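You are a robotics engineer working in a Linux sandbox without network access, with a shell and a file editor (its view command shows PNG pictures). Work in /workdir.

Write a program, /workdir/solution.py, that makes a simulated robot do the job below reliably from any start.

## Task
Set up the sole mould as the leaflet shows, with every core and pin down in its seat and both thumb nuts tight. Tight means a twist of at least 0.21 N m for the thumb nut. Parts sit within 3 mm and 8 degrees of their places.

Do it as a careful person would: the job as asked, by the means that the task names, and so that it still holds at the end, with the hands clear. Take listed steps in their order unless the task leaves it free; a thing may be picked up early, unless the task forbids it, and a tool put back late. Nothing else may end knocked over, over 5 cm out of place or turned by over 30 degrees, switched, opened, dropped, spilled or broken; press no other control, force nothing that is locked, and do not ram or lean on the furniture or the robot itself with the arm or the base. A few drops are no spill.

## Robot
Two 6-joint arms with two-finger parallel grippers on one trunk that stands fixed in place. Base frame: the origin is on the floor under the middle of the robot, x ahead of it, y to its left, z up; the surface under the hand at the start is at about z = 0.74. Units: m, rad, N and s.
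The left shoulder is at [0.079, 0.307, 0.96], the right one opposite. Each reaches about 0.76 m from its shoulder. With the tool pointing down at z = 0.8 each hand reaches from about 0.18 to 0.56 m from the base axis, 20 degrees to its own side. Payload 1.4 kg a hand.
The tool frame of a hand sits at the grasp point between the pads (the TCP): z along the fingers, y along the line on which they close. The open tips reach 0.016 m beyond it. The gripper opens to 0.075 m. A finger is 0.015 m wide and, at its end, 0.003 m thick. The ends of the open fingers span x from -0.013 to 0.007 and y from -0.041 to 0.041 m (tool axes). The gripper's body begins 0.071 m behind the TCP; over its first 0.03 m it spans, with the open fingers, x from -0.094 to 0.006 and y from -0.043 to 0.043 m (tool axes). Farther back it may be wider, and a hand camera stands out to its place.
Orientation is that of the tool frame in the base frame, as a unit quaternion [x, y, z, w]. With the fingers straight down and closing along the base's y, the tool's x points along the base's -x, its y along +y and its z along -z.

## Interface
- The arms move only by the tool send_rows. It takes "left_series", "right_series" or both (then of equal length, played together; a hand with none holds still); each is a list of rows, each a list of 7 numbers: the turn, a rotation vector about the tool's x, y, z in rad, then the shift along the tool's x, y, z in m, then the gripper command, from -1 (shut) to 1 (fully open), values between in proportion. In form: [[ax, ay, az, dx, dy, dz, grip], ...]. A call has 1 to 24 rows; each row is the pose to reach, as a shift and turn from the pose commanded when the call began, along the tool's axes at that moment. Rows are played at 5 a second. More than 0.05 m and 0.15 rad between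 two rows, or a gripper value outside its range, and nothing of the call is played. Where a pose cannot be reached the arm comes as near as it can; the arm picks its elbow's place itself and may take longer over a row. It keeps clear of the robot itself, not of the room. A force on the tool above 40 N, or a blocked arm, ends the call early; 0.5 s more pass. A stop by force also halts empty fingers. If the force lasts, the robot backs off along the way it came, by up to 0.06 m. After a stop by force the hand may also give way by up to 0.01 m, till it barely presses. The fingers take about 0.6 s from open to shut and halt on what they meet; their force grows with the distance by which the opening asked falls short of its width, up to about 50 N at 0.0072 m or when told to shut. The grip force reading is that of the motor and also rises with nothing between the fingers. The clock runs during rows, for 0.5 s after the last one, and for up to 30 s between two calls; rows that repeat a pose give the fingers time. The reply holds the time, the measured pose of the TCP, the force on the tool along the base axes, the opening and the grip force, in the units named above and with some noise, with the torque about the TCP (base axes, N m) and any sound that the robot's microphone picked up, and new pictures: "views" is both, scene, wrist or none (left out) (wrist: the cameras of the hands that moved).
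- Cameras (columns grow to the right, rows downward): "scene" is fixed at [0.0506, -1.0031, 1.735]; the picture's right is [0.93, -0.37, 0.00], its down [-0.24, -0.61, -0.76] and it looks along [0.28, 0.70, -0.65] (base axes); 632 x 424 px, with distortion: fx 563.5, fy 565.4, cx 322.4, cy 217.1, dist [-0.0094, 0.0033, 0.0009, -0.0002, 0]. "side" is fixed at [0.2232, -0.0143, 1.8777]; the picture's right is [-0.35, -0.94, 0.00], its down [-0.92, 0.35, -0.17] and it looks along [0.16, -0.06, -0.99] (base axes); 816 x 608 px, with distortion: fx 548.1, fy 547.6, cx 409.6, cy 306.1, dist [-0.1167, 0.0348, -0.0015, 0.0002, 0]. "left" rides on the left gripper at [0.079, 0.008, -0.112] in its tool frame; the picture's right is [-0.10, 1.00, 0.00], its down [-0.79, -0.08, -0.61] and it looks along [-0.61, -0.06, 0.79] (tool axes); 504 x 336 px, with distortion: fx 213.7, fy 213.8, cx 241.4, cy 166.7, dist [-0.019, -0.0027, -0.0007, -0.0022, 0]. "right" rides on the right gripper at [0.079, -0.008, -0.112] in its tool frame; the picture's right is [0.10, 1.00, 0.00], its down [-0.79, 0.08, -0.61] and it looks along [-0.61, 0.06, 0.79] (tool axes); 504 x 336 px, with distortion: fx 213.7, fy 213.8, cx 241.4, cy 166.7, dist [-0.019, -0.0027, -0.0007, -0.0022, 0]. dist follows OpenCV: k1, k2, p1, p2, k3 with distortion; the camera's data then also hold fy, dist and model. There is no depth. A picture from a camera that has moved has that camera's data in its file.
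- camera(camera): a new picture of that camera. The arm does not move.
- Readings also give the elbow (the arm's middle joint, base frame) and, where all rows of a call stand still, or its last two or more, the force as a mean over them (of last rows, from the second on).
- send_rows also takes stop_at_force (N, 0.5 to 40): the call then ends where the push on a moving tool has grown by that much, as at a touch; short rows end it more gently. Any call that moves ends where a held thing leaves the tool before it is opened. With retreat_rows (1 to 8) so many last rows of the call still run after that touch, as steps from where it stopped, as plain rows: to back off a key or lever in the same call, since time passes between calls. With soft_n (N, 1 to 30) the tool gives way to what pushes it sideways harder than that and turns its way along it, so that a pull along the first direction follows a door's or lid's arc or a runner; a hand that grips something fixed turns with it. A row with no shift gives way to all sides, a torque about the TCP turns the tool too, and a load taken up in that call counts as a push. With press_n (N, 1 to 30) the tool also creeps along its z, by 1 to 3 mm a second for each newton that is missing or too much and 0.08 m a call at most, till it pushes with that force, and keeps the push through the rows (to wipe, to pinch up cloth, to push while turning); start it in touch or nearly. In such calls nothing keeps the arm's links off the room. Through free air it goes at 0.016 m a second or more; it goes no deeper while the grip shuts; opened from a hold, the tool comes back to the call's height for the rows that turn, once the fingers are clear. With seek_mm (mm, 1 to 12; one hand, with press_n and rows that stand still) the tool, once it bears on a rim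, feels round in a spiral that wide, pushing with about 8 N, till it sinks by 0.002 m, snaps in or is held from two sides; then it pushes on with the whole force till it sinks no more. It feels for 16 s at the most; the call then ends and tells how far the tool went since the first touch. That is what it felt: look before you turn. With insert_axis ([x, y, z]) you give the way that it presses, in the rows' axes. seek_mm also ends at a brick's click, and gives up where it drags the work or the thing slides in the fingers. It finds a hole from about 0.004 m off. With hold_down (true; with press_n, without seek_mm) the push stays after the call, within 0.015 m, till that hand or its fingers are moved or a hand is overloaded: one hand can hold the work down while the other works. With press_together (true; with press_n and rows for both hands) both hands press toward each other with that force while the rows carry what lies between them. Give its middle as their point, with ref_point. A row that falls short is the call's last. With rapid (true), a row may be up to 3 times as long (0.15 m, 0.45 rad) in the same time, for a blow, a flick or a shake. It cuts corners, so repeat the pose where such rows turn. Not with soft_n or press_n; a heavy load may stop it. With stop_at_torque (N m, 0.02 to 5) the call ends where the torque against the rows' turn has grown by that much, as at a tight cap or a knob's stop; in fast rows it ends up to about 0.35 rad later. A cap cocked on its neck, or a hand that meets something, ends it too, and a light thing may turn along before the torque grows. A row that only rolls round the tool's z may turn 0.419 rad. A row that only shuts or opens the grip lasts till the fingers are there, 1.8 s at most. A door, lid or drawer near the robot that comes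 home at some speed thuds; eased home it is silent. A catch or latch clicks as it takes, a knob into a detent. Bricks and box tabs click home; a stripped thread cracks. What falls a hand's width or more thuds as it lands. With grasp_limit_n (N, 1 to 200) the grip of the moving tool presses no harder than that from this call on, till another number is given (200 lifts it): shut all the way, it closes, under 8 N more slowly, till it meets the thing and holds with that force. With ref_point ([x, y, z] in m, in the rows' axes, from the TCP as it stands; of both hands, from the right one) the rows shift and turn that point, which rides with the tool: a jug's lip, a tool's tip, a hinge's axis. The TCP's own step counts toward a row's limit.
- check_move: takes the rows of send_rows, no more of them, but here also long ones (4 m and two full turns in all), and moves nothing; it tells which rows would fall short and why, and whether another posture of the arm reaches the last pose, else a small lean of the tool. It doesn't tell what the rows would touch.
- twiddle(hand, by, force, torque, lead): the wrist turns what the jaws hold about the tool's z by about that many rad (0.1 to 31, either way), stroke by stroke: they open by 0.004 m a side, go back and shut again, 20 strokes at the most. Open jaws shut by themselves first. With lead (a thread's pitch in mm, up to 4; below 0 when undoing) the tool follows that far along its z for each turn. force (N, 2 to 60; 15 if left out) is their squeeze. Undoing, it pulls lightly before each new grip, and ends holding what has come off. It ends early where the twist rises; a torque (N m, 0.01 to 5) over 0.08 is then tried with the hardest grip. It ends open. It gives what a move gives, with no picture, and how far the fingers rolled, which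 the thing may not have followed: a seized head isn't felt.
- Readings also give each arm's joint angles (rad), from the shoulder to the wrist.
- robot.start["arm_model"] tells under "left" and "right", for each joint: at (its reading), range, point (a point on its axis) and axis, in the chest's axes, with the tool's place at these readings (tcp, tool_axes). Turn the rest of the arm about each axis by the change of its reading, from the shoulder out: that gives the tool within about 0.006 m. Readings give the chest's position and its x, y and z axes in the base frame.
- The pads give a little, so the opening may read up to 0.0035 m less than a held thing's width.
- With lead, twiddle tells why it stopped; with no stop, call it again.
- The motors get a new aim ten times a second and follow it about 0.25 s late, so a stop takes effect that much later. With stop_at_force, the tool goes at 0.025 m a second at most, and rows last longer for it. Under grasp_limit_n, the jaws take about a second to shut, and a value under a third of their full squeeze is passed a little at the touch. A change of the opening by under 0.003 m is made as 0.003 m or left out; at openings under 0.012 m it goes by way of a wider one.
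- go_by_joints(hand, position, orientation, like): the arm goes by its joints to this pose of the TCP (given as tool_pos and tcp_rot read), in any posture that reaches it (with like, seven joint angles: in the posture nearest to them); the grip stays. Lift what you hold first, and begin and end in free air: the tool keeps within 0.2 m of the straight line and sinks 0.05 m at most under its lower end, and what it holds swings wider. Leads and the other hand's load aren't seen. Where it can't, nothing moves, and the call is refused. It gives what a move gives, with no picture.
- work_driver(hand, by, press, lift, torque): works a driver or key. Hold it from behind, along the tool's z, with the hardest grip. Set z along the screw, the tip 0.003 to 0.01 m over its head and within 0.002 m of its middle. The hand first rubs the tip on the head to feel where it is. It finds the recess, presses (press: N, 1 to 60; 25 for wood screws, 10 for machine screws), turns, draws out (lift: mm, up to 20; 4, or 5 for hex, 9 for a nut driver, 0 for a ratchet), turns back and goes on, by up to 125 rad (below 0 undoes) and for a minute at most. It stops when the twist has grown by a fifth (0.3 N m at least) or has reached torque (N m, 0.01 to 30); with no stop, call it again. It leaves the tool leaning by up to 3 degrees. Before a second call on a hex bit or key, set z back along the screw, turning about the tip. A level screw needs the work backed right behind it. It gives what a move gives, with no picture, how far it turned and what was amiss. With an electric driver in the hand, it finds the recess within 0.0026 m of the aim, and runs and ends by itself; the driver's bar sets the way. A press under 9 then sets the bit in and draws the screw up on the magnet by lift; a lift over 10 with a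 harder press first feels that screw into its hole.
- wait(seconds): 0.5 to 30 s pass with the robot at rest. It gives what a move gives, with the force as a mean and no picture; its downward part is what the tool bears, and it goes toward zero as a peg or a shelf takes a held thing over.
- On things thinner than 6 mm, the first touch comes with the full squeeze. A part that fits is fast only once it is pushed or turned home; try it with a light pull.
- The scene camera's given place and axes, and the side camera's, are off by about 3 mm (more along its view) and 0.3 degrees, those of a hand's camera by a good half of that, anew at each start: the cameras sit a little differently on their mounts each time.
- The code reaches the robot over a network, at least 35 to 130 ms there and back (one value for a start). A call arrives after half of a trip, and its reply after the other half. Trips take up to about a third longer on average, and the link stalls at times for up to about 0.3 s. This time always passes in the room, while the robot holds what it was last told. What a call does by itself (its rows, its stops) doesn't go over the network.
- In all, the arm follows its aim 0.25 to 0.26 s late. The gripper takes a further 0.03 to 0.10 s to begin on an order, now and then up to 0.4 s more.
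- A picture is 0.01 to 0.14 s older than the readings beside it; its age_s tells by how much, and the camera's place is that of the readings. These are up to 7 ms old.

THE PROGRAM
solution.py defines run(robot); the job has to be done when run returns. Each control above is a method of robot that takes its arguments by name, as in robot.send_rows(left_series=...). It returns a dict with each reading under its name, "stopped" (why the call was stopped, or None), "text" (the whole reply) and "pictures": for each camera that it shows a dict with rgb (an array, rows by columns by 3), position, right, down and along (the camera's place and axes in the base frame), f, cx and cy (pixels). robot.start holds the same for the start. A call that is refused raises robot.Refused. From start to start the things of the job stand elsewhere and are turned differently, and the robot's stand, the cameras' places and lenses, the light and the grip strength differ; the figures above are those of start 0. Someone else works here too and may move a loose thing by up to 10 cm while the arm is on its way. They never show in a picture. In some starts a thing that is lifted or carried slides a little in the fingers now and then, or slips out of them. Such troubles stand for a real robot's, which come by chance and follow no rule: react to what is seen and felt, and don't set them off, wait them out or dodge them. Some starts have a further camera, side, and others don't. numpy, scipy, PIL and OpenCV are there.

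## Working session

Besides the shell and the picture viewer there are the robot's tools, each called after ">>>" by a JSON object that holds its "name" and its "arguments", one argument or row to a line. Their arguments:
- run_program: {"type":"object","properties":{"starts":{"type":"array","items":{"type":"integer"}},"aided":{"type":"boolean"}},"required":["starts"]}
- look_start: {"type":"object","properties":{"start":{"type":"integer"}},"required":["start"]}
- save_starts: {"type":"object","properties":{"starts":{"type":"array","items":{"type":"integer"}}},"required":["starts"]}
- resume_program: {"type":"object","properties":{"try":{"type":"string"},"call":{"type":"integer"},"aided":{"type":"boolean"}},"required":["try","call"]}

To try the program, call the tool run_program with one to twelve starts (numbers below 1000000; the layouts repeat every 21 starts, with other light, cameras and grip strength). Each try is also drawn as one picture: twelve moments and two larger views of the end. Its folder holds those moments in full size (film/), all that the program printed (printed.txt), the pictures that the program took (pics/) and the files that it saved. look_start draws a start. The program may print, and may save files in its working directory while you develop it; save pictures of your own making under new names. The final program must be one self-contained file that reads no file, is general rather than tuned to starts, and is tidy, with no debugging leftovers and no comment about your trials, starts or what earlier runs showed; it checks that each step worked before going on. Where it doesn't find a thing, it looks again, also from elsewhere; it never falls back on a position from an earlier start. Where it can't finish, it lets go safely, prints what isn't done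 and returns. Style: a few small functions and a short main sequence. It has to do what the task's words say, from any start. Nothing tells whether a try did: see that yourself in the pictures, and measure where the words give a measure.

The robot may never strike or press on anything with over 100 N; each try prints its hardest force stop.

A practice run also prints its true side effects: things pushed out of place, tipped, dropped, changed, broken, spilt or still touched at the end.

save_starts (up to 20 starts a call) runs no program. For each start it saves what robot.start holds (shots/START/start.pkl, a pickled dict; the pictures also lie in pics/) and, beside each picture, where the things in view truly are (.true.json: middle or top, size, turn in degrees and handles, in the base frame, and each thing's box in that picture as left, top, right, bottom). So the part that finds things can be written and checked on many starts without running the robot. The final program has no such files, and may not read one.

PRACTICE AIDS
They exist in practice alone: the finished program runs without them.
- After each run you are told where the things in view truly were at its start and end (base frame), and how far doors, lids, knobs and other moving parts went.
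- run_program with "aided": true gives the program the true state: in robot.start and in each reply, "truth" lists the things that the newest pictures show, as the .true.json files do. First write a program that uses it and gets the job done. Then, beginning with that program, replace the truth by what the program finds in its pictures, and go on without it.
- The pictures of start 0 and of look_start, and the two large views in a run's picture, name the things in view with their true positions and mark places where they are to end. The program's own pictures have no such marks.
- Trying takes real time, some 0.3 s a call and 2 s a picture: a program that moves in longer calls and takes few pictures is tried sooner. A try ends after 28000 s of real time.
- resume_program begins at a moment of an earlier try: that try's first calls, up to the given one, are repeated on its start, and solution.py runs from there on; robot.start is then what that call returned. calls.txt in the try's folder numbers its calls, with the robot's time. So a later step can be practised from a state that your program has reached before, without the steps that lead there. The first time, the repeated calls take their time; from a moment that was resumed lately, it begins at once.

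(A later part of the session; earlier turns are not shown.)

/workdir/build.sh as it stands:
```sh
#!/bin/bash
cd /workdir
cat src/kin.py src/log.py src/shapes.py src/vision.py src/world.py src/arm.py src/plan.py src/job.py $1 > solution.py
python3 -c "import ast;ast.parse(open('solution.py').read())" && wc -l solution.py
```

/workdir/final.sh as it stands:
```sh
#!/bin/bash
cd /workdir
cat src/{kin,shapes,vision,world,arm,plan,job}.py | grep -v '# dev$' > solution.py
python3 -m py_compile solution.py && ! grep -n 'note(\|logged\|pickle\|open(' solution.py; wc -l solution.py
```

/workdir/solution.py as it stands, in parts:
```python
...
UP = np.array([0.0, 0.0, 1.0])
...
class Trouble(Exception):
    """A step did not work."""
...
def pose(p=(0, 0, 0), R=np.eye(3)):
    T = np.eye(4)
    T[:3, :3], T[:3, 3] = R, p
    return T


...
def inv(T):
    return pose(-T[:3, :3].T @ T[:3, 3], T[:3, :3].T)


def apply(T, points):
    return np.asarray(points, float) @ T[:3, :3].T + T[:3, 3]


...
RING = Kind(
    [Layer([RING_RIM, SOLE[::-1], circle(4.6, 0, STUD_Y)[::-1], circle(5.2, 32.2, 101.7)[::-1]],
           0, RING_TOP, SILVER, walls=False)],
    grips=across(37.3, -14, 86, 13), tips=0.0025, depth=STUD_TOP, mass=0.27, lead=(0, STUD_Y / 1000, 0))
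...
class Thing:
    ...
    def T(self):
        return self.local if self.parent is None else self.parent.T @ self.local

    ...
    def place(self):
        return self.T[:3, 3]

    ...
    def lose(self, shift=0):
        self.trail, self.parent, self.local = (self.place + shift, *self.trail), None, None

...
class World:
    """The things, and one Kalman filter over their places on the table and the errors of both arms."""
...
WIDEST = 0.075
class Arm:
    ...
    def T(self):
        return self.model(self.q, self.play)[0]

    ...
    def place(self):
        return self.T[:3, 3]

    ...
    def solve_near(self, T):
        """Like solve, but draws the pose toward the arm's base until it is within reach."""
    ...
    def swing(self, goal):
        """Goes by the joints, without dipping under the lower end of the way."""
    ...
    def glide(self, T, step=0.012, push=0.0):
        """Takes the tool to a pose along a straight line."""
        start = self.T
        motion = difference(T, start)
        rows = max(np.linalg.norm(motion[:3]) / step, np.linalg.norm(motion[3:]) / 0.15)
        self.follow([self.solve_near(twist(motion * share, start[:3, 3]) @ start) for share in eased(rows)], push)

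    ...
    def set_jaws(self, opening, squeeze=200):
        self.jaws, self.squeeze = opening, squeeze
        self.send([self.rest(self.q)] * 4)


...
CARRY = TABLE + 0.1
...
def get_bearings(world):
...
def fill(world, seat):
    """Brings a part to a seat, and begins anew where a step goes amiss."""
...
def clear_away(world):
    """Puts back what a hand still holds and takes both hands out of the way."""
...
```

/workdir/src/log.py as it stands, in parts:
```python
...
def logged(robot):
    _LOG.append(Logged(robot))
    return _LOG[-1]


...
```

```bash
cd /workdir; cat > exp/e14.py <<'E'

def run(robot):
    global take, tighten
    robot = logged(robot)
    world = World(robot)
    get_bearings(world)
    rng = np.random.default_rng(int(abs(world.plate.place[0]) * 1e9) % 100000)
    real_take, drops = take, [None]
    tighten = lambda world, part: None

    def take(world, part, carry):
        real_take(world, part, carry)
        arm = carry.arm
        if drops[0] and carry.goal.parent is world.plate:
            drops[0] = None
            tool = carry.goal.T @ inv(part.local)
            q0, q1, share = arm.q, arm.solve_near(pose(UP * (CARRY + 0.01 - tool[2, 3])) @ tool), rng.uniform(0.55, 1.0)
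            if part.kind is RING or "ring" in part.name:
                beyond = apply(inv(world.plate.T) @ part.T, part.kind.rim)[:, 1].max() - 0.125
                if beyond > 0:
                    arm.glide(pose(-world.plate.T[:3, 1] * beyond) @ arm.T, 0.02)
                q0, share = arm.q, rng.uniform(0.35, 1.0)
            arm.swing(q0 + (q1 - q0) * share)
            part.lose()
            arm.held = None
            arm.set_jaws(min(arm.opening + 0.02, WIDEST))
            raise Trouble("dropped")

    chosen = {rng.choice([0, 1]), rng.choice([2, 3]), 11, 12}
    for k in range(13):
        drops[0] = k in chosen
        try:
            fill(world, world.seats[k])
        except Trouble as t:
            print(world.seats[k].name, "FAILED", t)
            clear_away(world)
    clear_away(world)
E
sed 's/print(f"Trouble with.*/pass/' -i /dev/null 2>/dev/null; ./build.sh exp/e14.py; sed -i 's/print(f"Trouble with.*/pass/' solution.py; rm -rf runs/014_* runs/015_* runs/016_*; df -h /workdir | tail -1
```

```text
1940 solution.py
/dev/vda        252G   29G   53G  36% /
```

>>> {"name": "run_program", "arguments": {
  "starts": [158,159,160,161,162,163,164,165,166,167],
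  "aided": true
}}

```text
start 158: the program ran to its end; ended at 1245 s after 676 calls; force stops 0; side effects: none; picture: runs/030_start158/film.png
truly, at the start (base frame, m): heel core middle [0.497, 0.294, 0.75], turned -102.0 degrees; left toe core middle [0.569, 0.419, 0.749], turned -84.0 degrees; size stamp middle [0.448, -0.415, 0.761], turned -112.0 degrees; strap pin middle [0.489, -0.431, 0.761], turned -112.0 degrees; strap pin middle [0.474, -0.468, 0.761], turned -112.0 degrees; left mould ring middle [0.54, 0.169, 0.749], turned -80.0 degrees; heel core middle [0.357, 0.253, 0.75], turned -52.0 degrees; right toe core middle [0.582, 0.29, 0.749], turned -97.0 degrees; size stamp middle [0.433, -0.452, 0.761], turned -112.0 degrees; strap pin middle [0.526, -0.446, 0.761], turned -112.0 degrees; strap pin middle [0.511, -0.483, 0.761], turned -112.0 degrees; right mould ring middle [0.619, -0.299, 0.749], turned -85.0 degrees; sprue bush middle [0.558, -0.48, 0.76], turned -112.0 degrees; thumb nut middle [0.728, 0.306, 0.747], turned -113.0 degrees; thumb nut middle [0.635, 0.385, 0.747], turned -117.0 degrees; pin rack middle [0.498, -0.456, 0.75], turned -112.0 degrees
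truly, at the end (base frame, m): heel core middle [0.525, -0.118, 0.776], turned -92.0 degrees; left toe core middle [0.633, 0.019, 0.775], turned -90.0 degrees; size stamp middle [0.561, -0.119, 0.773], turned -89.0 degrees; strap pin middle [0.587, -0.001, 0.773], turned -89.0 degrees; strap pin middle [0.587, 0.039, 0.773], turned -88.0 degrees; left mould ring middle [0.578, 0.019, 0.781], turned -90.0 degrees; heel core middle [0.525, 0.019, 0.776], turned -90.0 degrees; right toe core middle [0.633, -0.119, 0.775], turned -90.0 degrees; size stamp middle [0.561, 0.019, 0.773], turned -87.0 degrees; strap pin middle [0.587, -0.139, 0.773], turned -90.0 degrees; strap pin middle [0.587, -0.099, 0.773], turned -89.0 degrees; right mould ring middle [0.576, -0.119, 0.781], turned -90.0 degrees; sprue bush middle [0.555, -0.05, 0.772], turned -91.0 degrees; thumb nut middle [0.728, 0.306, 0.747], turned -113.0 degrees; thumb nut middle [0.635, 0.385, 0.747], turned -117.0 degrees; pin rack middle [0.5, -0.453, 0.75], turned -112.0 degrees

start 159: the program ran to its end; ended at 1027 s after 548 calls; force stops 0; side effects: none; picture: runs/030_start159/film.png
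truly, at the start (base frame, m): heel core middle [0.39, 0.225, 0.75], turned -136.0 degrees; left toe core middle [0.58, 0.396, 0.749], turned -53.0 degrees; size stamp middle [0.472, -0.393, 0.761], turned -120.0 degrees; strap pin middle [0.51, -0.416, 0.761], turned -120.0 degrees; strap pin middle [0.49, -0.45, 0.761], turned -120.0 degrees; left mould ring middle [0.567, 0.16, 0.749], turned -84.0 degrees; heel core middle [0.415, 0.384, 0.75], turned -96.0 degrees; right toe core middle [0.553, 0.28, 0.749], turned -82.0 degrees; size stamp middle [0.452, -0.428, 0.761], turned -120.0 degrees; strap pin middle [0.545, -0.436, 0.761], turned -120.0 degrees; strap pin middle [0.525, -0.47, 0.761], turned -120.0 degrees; right mould ring middle [0.592, -0.242, 0.749], turned -99.0 degrees; sprue bush middle [0.571, -0.474, 0.76], turned -120.0 degrees; thumb nut middle [0.684, 0.258, 0.747], turned -91.0 degrees; thumb nut middle [0.654, 0.32, 0.747], turned -52.0 degrees; pin rack middle [0.516, -0.442, 0.75], turned -120.0 degrees
truly, at the end (base frame, m): heel core middle [0.525, 0.019, 0.776], turned -90.0 degrees; left toe core middle [0.632, 0.019, 0.775], turned -90.0 degrees; size stamp middle [0.561, -0.119, 0.773], turned -89.0 degrees; strap pin middle [0.587, -0.001, 0.773], turned -91.0 degrees; strap pin middle [0.587, 0.039, 0.773], turned -89.0 degrees; left mould ring middle [0.574, 0.007, 0.797], turned -84.0 degrees; heel core middle [0.525, -0.119, 0.776], turned -90.0 degrees; right toe core middle [0.632, -0.119, 0.775], turned -90.0 degrees; size stamp middle [0.561, 0.019, 0.773], turned -88.0 degrees; strap pin middle [0.587, -0.139, 0.773], turned -91.0 degrees; strap pin middle [0.587, -0.099, 0.773], turned -92.0 degrees; right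 mould ring middle [0.577, -0.119, 0.781], turned -90.0 degrees; sprue bush middle [0.555, -0.05, 0.772], turned -88.0 degrees; thumb nut middle [0.684, 0.258, 0.747], turned -91.0 degrees; thumb nut middle [0.654, 0.32, 0.747], turned -52.0 degrees; pin rack middle [0.517, -0.439, 0.75], turned -121.0 degrees
left ring FAILED it is nowhere to be seen

start 160: the program ran to its end; ended at 1104 s after 628 calls; force stops 0; side effects: none; picture: runs/030_start160/film.png
truly, at the start (base frame, m): heel core middle [0.409, 0.25, 0.75], turned -98.0 degrees; left toe core middle [0.582, 0.392, 0.749], turned -69.0 degrees; size stamp middle [0.448, -0.43, 0.761], turned -68.0 degrees; strap pin middle [0.489, -0.413, 0.761], turned -68.0 degrees; strap pin middle [0.504, -0.45, 0.761], turned -68.0 degrees; left mould ring middle [0.571, 0.166, 0.749], turned -96.0 degrees; heel core middle [0.445, 0.32, 0.75], turned -58.0 degrees; right toe core middle [0.575, 0.29, 0.749], turned -72.0 degrees; size stamp middle [0.463, -0.467, 0.761], turned -68.0 degrees; strap pin middle [0.526, -0.398, 0.761], turned -68.0 degrees; strap pin middle [0.541, -0.435, 0.761], turned -68.0 degrees; right mould ring middle [0.578, -0.279, 0.749], turned -90.0 degrees; sprue bush middle [0.573, -0.401, 0.76], turned -68.0 degrees; thumb nut middle [0.655, 0.266, 0.747], turned -119.0 degrees; thumb nut middle [0.735, 0.316, 0.747], turned -70.0 degrees; pin rack middle [0.513, -0.425, 0.75], turned -68.0 degrees
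truly, at the end (base frame, m): heel core middle [0.524, 0.019, 0.776], turned -91.0 degrees; left toe core middle [0.632, 0.019, 0.775], turned -90.0 degrees; size stamp middle [0.561, 0.019, 0.773], turned -91.0 degrees; strap pin middle [0.587, 0.039, 0.773], turned -89.0 degrees; strap pin middle [0.587, -0.001, 0.773], turned -89.0 degrees; left mould ring middle [0.578, 0.019, 0.781], turned -90.0 degrees; heel core middle [0.525, -0.119, 0.776], turned -89.0 degrees; right toe core middle [0.632, -0.119, 0.775], turned -90.0 degrees; size stamp middle [0.561, -0.119, 0.773], turned -88.0 degrees; strap pin middle [0.587, -0.099, 0.773], turned -87.0 degrees; strap pin middle [0.587, -0.139, 0.773], turned -88.0 degrees; right mould ring middle [0.577, -0.119, 0.781], turned -90.0 degrees; sprue bush middle [0.555, -0.05, 0.772], turned -88.0 degrees; thumb nut middle [0.655, 0.266, 0.747], turned -119.0 degrees; thumb nut middle [0.735, 0.316, 0.747], turned -70.0 degrees; pin rack middle [0.513, -0.423, 0.75], turned -68.0 degrees

start 161: the program ran to its end; ended at 852 s after 533 calls; force stops 0; side effects: none; picture: runs/030_start161/film.png
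truly, at the start (base frame, m): heel core middle [0.464, 0.275, 0.75], turned -86.0 degrees; left toe core middle [0.563, 0.401, 0.749], turned -94.0 degrees; size stamp middle [0.464, -0.416, 0.761], turned -94.0 degrees; strap pin middle [0.508, -0.419, 0.761], turned -94.0 degrees; strap pin middle [0.505, -0.459, 0.761], turned -94.0 degrees; left mould ring middle [0.554, 0.181, 0.749], turned -90.0 degrees; heel core middle [0.467, 0.405, 0.75], turned -77.0 degrees; right toe core middle [0.575, 0.284, 0.749], turned -103.0 degrees; size stamp middle [0.461, -0.456, 0.761], turned -94.0 degrees; strap pin middle [0.548, -0.422, 0.761], turned -94.0 degrees; strap pin middle [0.545, -0.462, 0.761], turned -94.0 degrees; right mould ring middle [0.467, -0.269, 0.749], turned -104.0 degrees; sprue bush middle [0.588, -0.445, 0.76], turned -94.0 degrees; thumb nut middle [0.773, 0.193, 0.747], turned -63.0 degrees; thumb nut middle [0.678, 0.317, 0.747], turned -111.0 degrees; pin rack middle [0.524, -0.44, 0.75], turned -94.0 degrees
truly, at the end (base frame, m): heel core middle [0.525, 0.019, 0.776], turned -90.0 degrees; left toe core middle [0.632, 0.019, 0.775], turned -90.0 degrees; size stamp middle [0.561, -0.119, 0.773], turned -90.0 degrees; strap pin middle [0.587, -0.001, 0.773], turned -90.0 degrees; strap pin middle [0.587, 0.039, 0.773], turned -89.0 degrees; left mould ring middle [0.578, 0.019, 0.781], turned -90.0 degrees; heel core middle [0.525, -0.119, 0.776], turned -89.0 degrees; right toe core middle [0.633, -0.119, 0.775], turned -89.0 degrees; size stamp middle [0.561, 0.019, 0.773], turned -89.0 degrees; strap pin middle [0.587, -0.139, 0.773], turned -88.0 degrees; strap pin middle [0.587, -0.099, 0.773], turned -89.0 degrees; right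 mould ring middle [0.577, -0.118, 0.781], turned -90.0 degrees; sprue bush middle [0.555, -0.05, 0.772], turned -92.0 degrees; thumb nut middle [0.773, 0.193, 0.747], turned -63.0 degrees; thumb nut middle [0.678, 0.317, 0.747], turned -111.0 degrees; pin rack middle [0.524, -0.441, 0.75], turned -93.0 degrees

start 162: the program ran to its end; ended at 1070 s after 596 calls; force stops 0; side effects: none; picture: runs/030_start162/film.png
truly, at the start (base frame, m): heel core middle [0.371, 0.172, 0.75], turned -116.0 degrees; left toe core middle [0.563, 0.408, 0.749], turned -68.0 degrees; size stamp middle [0.434, -0.385, 0.761], turned -118.0 degrees; strap pin middle [0.473, -0.406, 0.761], turned -118.0 degrees; strap pin middle [0.454, -0.441, 0.761], turned -118.0 degrees; left mould ring middle [0.546, 0.166, 0.749], turned -97.0 degrees; heel core middle [0.371, 0.265, 0.75], turned -104.0 degrees; right toe core middle [0.56, 0.281, 0.749], turned -107.0 degrees; size stamp middle [0.416, -0.42, 0.761], turned -118.0 degrees; strap pin middle [0.508, -0.425, 0.761], turned -118.0 degrees; strap pin middle [0.49, -0.46, 0.761], turned -118.0 degrees; right mould ring middle [0.501, -0.266, 0.749], turned -102.0 degrees; sprue bush middle [0.536, -0.462, 0.76], turned -118.0 degrees; thumb nut middle [0.714, 0.278, 0.747], turned -123.0 degrees; thumb nut middle [0.745, 0.353, 0.747], turned -63.0 degrees; pin rack middle [0.48, -0.432, 0.75], turned -118.0 degrees
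truly, at the end (base frame, m): heel core middle [0.524, 0.019, 0.776], turned -91.0 degrees; left toe core middle [0.633, 0.019, 0.775], turned -91.0 degrees; size stamp middle [0.561, -0.119, 0.773], turned -89.0 degrees; strap pin middle [0.587, -0.001, 0.773], turned -90.0 degrees; strap pin middle [0.587, 0.039, 0.773], turned -88.0 degrees; left mould ring middle [0.578, 0.019, 0.781], turned -90.0 degrees; heel core middle [0.524, -0.119, 0.776], turned -89.0 degrees; right toe core middle [0.633, -0.119, 0.775], turned -91.0 degrees; size stamp middle [0.561, 0.019, 0.773], turned -92.0 degrees; strap pin middle [0.587, -0.139, 0.773], turned -89.0 degrees; strap pin middle [0.587, -0.099, 0.773], turned -90.0 degrees; right mould ring middle [0.577, -0.119, 0.781], turned -90.0 degrees; sprue bush middle [0.555, -0.05, 0.772], turned -93.0 degrees; thumb nut middle [0.714, 0.278, 0.747], turned -123.0 degrees; thumb nut middle [0.745, 0.353, 0.747], turned -63.0 degrees; pin rack middle [0.481, -0.432, 0.75], turned -118.0 degrees

start 163: the program ran to its end; ended at 1321 s after 730 calls; force stops 0; side effects: none; picture: runs/030_start163/film.png
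truly, at the start (base frame, m): heel core middle [0.408, 0.303, 0.75], turned -92.0 degrees; left toe core middle [0.588, 0.384, 0.749], turned -80.0 degrees; size stamp middle [0.412, -0.417, 0.761], turned -73.0 degrees; strap pin middle [0.454, -0.404, 0.761], turned -73.0 degrees; strap pin middle [0.466, -0.443, 0.761], turned -73.0 degrees; left mould ring middle [0.572, 0.161, 0.749], turned -78.0 degrees; heel core middle [0.484, 0.306, 0.75], turned -64.0 degrees; right toe core middle [0.564, 0.287, 0.749], turned -102.0 degrees; size stamp middle [0.423, -0.455, 0.761], turned -73.0 degrees; strap pin middle [0.492, -0.393, 0.761], turned -73.0 degrees; strap pin middle [0.504, -0.431, 0.761], turned -73.0 degrees; right mould ring middle [0.547, -0.27, 0.749], turned -80.0 degrees; sprue bush middle [0.538, -0.399, 0.76], turned -73.0 degrees; thumb nut middle [0.729, 0.248, 0.747], turned -88.0 degrees; thumb nut middle [0.74, 0.32, 0.747], turned -99.0 degrees; pin rack middle [0.477, -0.418, 0.75], turned -73.0 degrees
truly, at the end (base frame, m): heel core middle [0.525, 0.019, 0.776], turned -90.0 degrees; left toe core middle [0.633, 0.019, 0.776], turned -90.0 degrees; size stamp middle [0.561, 0.019, 0.773], turned -90.0 degrees; strap pin middle [0.587, 0.039, 0.773], turned -90.0 degrees; strap pin middle [0.587, -0.001, 0.773], turned -90.0 degrees; left mould ring middle [0.577, 0.019, 0.781], turned -90.0 degrees; heel core middle [0.525, -0.118, 0.776], turned -90.0 degrees; right toe core middle [0.632, -0.119, 0.775], turned -90.0 degrees; size stamp middle [0.561, -0.119, 0.773], turned -90.0 degrees; strap pin middle [0.587, -0.099, 0.773], turned -89.0 degrees; strap pin middle [0.587, -0.139, 0.773], turned -89.0 degrees; right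 mould ring middle [0.577, -0.119, 0.781], turned -90.0 degrees; sprue bush middle [0.555, -0.05, 0.772], turned -92.0 degrees; thumb nut middle [0.729, 0.248, 0.747], turned -88.0 degrees; thumb nut middle [0.74, 0.32, 0.747], turned -99.0 degrees; pin rack middle [0.478, -0.42, 0.75], turned -74.0 degrees

start 164: the program ran to its end; ended at 821 s after 505 calls; force stops 0; side effects: none; picture: runs/030_start164/film.png
truly, at the start (base frame, m): heel core middle [0.42, 0.189, 0.75], turned -136.0 degrees; left toe core middle [0.584, 0.392, 0.749], turned -79.0 degrees; size stamp middle [0.364, -0.416, 0.761], turned -81.0 degrees; strap pin middle [0.408, -0.409, 0.761], turned -81.0 degrees; strap pin middle [0.414, -0.449, 0.761], turned -81.0 degrees; left mould ring middle [0.616, 0.164, 0.749], turned -94.0 degrees; heel core middle [0.376, 0.276, 0.75], turned -100.0 degrees; right toe core middle [0.548, 0.292, 0.749], turned -99.0 degrees; size stamp middle [0.37, -0.456, 0.761], turned -81.0 degrees; strap pin middle [0.447, -0.403, 0.761], turned -81.0 degrees; strap pin middle [0.453, -0.442, 0.761], turned -81.0 degrees; right mould ring middle [0.587, -0.252, 0.749], turned -88.0 degrees; sprue bush middle [0.492, -0.416, 0.76], turned -81.0 degrees; thumb nut middle [0.615, 0.278, 0.747], turned -108.0 degrees; thumb nut middle [0.694, 0.265, 0.747], turned -108.0 degrees; pin rack middle [0.429, -0.426, 0.75], turned -81.0 degrees
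truly, at the end (base frame, m): heel core middle [0.525, -0.119, 0.776], turned -89.0 degrees; left toe core middle [0.632, 0.019, 0.775], turned -89.0 degrees; size stamp middle [0.561, 0.019, 0.773], turned -89.0 degrees; strap pin middle [0.587, 0.039, 0.773], turned -92.0 degrees; strap pin middle [0.587, -0.001, 0.773], turned -90.0 degrees; left mould ring middle [0.577, 0.019, 0.781], turned -90.0 degrees; heel core middle [0.524, 0.019, 0.776], turned -90.0 degrees; right toe core middle [0.633, -0.119, 0.775], turned -90.0 degrees; size stamp middle [0.561, -0.119, 0.773], turned -91.0 degrees; strap pin middle [0.587, -0.099, 0.773], turned -90.0 degrees; strap pin middle [0.587, -0.139, 0.773], turned -89.0 degrees; right mould ring middle [0.577, -0.119, 0.781], turned -90.0 degrees; sprue bush middle [0.555, -0.05, 0.772], turned -91.0 degrees; thumb nut middle [0.615, 0.278, 0.747], turned -108.0 degrees; thumb nut middle [0.694, 0.265, 0.747], turned -108.0 degrees; pin rack middle [0.43, -0.428, 0.75], turned -80.0 degrees

start 165: the program ran to its end; ended at 1093 s after 642 calls; force stops 0; side effects: none; picture: runs/030_start165/film.png
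truly, at the start (base frame, m): heel core middle [0.359, 0.178, 0.75], turned -124.0 degrees; left toe core middle [0.557, 0.376, 0.749], turned -81.0 degrees; size stamp middle [0.42, -0.386, 0.761], turned -105.0 degrees; strap pin middle [0.463, -0.397, 0.761], turned -105.0 degrees; strap pin middle [0.453, -0.436, 0.761], turned -105.0 degrees; left mould ring middle [0.594, 0.176, 0.749], turned -89.0 degrees; heel core middle [0.395, 0.271, 0.75], turned -70.0 degrees; right toe core middle [0.555, 0.284, 0.749], turned -103.0 degrees; size stamp middle [0.41, -0.425, 0.761], turned -105.0 degrees; strap pin middle [0.501, -0.407, 0.761], turned -105.0 degrees; strap pin middle [0.491, -0.446, 0.761], turned -105.0 degrees; right mould ring middle [0.598, -0.268, 0.749], turned -94.0 degrees; sprue bush middle [0.537, -0.437, 0.76], turned -105.0 degrees; thumb nut middle [0.7, 0.278, 0.747], turned -60.0 degrees; thumb nut middle [0.641, 0.306, 0.747], turned -73.0 degrees; pin rack middle [0.475, -0.421, 0.75], turned -105.0 degrees
truly, at the end (base frame, m): heel core middle [0.525, 0.019, 0.776], turned -90.0 degrees; left toe core middle [0.632, 0.019, 0.775], turned -90.0 degrees; size stamp middle [0.561, -0.119, 0.773], turned -91.0 degrees; strap pin middle [0.587, -0.001, 0.773], turned -90.0 degrees; strap pin middle [0.587, 0.039, 0.773], turned -90.0 degrees; left mould ring middle [0.578, 0.019, 0.781], turned -90.0 degrees; heel core middle [0.524, -0.119, 0.776], turned -90.0 degrees; right toe core middle [0.633, -0.119, 0.776], turned -90.0 degrees; size stamp middle [0.561, 0.019, 0.773], turned -91.0 degrees; strap pin middle [0.587, -0.139, 0.773], turned -91.0 degrees; strap pin middle [0.587, -0.099, 0.773], turned -86.0 degrees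; right mould ring middle [0.577, -0.119, 0.781], turned -90.0 degrees; sprue bush middle [0.555, -0.05, 0.772], turned -90.0 degrees; thumb nut middle [0.7, 0.278, 0.747], turned -60.0 degrees; thumb nut middle [0.641, 0.306, 0.747], turned -73.0 degrees; pin rack middle [0.476, -0.422, 0.75], turned -105.0 degrees

start 166: the program ran to its end; ended at 944 s after 578 calls; force stops 0; side effects: none; picture: runs/030_start166/film.png
truly, at the start (base frame, m): heel core middle [0.404, 0.191, 0.75], turned -84.0 degrees; left toe core middle [0.571, 0.389, 0.749], turned -78.0 degrees; size stamp middle [0.428, -0.455, 0.761], turned -73.0 degrees; strap pin middle [0.47, -0.442, 0.761], turned -73.0 degrees; strap pin middle [0.482, -0.48, 0.761], turned -73.0 degrees; left mould ring middle [0.592, 0.154, 0.749], turned -84.0 degrees; heel core middle [0.468, 0.265, 0.75], turned -60.0 degrees; right toe core middle [0.577, 0.283, 0.749], turned -105.0 degrees; size stamp middle [0.44, -0.493, 0.761], turned -73.0 degrees; strap pin middle [0.508, -0.43, 0.761], turned -73.0 degrees; strap pin middle [0.52, -0.468, 0.761], turned -73.0 degrees; right mould ring middle [0.544, -0.316, 0.749], turned -89.0 degrees; sprue bush middle [0.554, -0.437, 0.76], turned -73.0 degrees; thumb nut middle [0.694, 0.262, 0.747], turned -87.0 degrees; thumb nut middle [0.756, 0.26, 0.747], turned -63.0 degrees; pin rack middle [0.493, -0.456, 0.75], turned -73.0 degrees
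truly, at the end (base frame, m): heel core middle [0.525, 0.02, 0.776], turned -90.0 degrees; left toe core middle [0.632, 0.019, 0.775], turned -90.0 degrees; size stamp middle [0.561, 0.019, 0.773], turned -89.0 degrees; strap pin middle [0.587, 0.039, 0.773], turned -89.0 degrees; strap pin middle [0.587, -0.001, 0.773], turned -90.0 degrees; left mould ring middle [0.578, 0.019, 0.781], turned -90.0 degrees; heel core middle [0.525, -0.119, 0.776], turned -90.0 degrees; right toe core middle [0.632, -0.119, 0.775], turned -91.0 degrees; size stamp middle [0.561, -0.119, 0.773], turned -91.0 degrees; strap pin middle [0.587, -0.099, 0.773], turned -88.0 degrees; strap pin middle [0.587, -0.139, 0.773], turned -90.0 degrees; right mould ring middle [0.577, -0.119, 0.781], turned -90.0 degrees; sprue bush middle [0.555, -0.05, 0.772], turned -90.0 degrees; thumb nut middle [0.694, 0.262, 0.747], turned -87.0 degrees; thumb nut middle [0.756, 0.26, 0.747], turned -63.0 degrees; pin rack middle [0.496, -0.456, 0.75], turned -72.0 degrees

start 167: the program ran to its end; ended at 900 s after 562 calls; force stops 0; side effects: none; picture: runs/030_start167/film.png
truly, at the start (base frame, m): heel core middle [0.427, 0.275, 0.75], turned -72.0 degrees; left toe core middle [0.579, 0.414, 0.749], turned -97.0 degrees; size stamp middle [0.477, -0.43, 0.761], turned -101.0 degrees; strap pin middle [0.52, -0.438, 0.761], turned -101.0 degrees; strap pin middle [0.513, -0.477, 0.761], turned -101.0 degrees; left mould ring middle [0.55, 0.176, 0.749], turned -87.0 degrees; heel core middle [0.434, 0.384, 0.75], turned -58.0 degrees; right toe core middle [0.559, 0.329, 0.749], turned -96.0 degrees; size stamp middle [0.47, -0.469, 0.761], turned -101.0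 degrees; strap pin middle [0.56, -0.446, 0.761], turned -101.0 degrees; strap pin middle [0.552, -0.485, 0.761], turned -101.0 degrees; right mould ring middle [0.502, -0.27, 0.749], turned -63.0 degrees; sprue bush middle [0.597, -0.474, 0.76], turned -101.0 degrees; thumb nut middle [0.721, 0.243, 0.747], turned -92.0 degrees; thumb nut middle [0.638, 0.331, 0.747], turned -55.0 degrees; pin rack middle [0.534, -0.461, 0.75], turned -101.0 degrees
truly, at the end (base frame, m): heel core middle [0.525, 0.019, 0.776], turned -90.0 degrees; left toe core middle [0.632, 0.019, 0.775], turned -90.0 degrees; size stamp middle [0.561, -0.119, 0.773], turned -89.0 degrees; strap pin middle [0.587, -0.001, 0.773], turned -89.0 degrees; strap pin middle [0.587, 0.039, 0.773], turned -88.0 degrees; left mould ring middle [0.577, 0.019, 0.781], turned -90.0 degrees; heel core middle [0.525, -0.119, 0.776], turned -90.0 degrees; right toe core middle [0.632, -0.119, 0.775], turned -90.0 degrees; size stamp middle [0.561, 0.019, 0.773], turned -87.0 degrees; strap pin middle [0.587, -0.139, 0.773], turned -91.0 degrees; strap pin middle [0.587, -0.099, 0.773], turned -91.0 degrees; right mould ring middle [0.578, -0.119, 0.781], turned -90.0 degrees; sprue bush middle [0.555, -0.05, 0.772], turned -91.0 degrees; thumb nut middle [0.721, 0.243, 0.747], turned -92.0 degrees; thumb nut middle [0.638, 0.331, 0.747], turned -55.0 degrees; pin rack middle [0.535, -0.461, 0.75], turned -101.0 degrees
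```

```bash
cd /workdir && ./final.sh && cmp solution.py old/final_029.py && echo same; wc -l solution.py src/*.py; ls runs | tail -15
```

```text
1839 solution.py
same
  1839 solution.py
   187 src/arm.py
   598 src/job.py
   155 src/kin.py
    39 src/log.py
   160 src/plan.py
   201 src/shapes.py
   263 src/vision.py
   300 src/world.py
  3742 total
030_start160
030_start161
030_start162
030_start163
030_start164
030_start165
030_start166
030_start167
mock0
mock1
mock14
mock2
mock3
mock5
mock8
```

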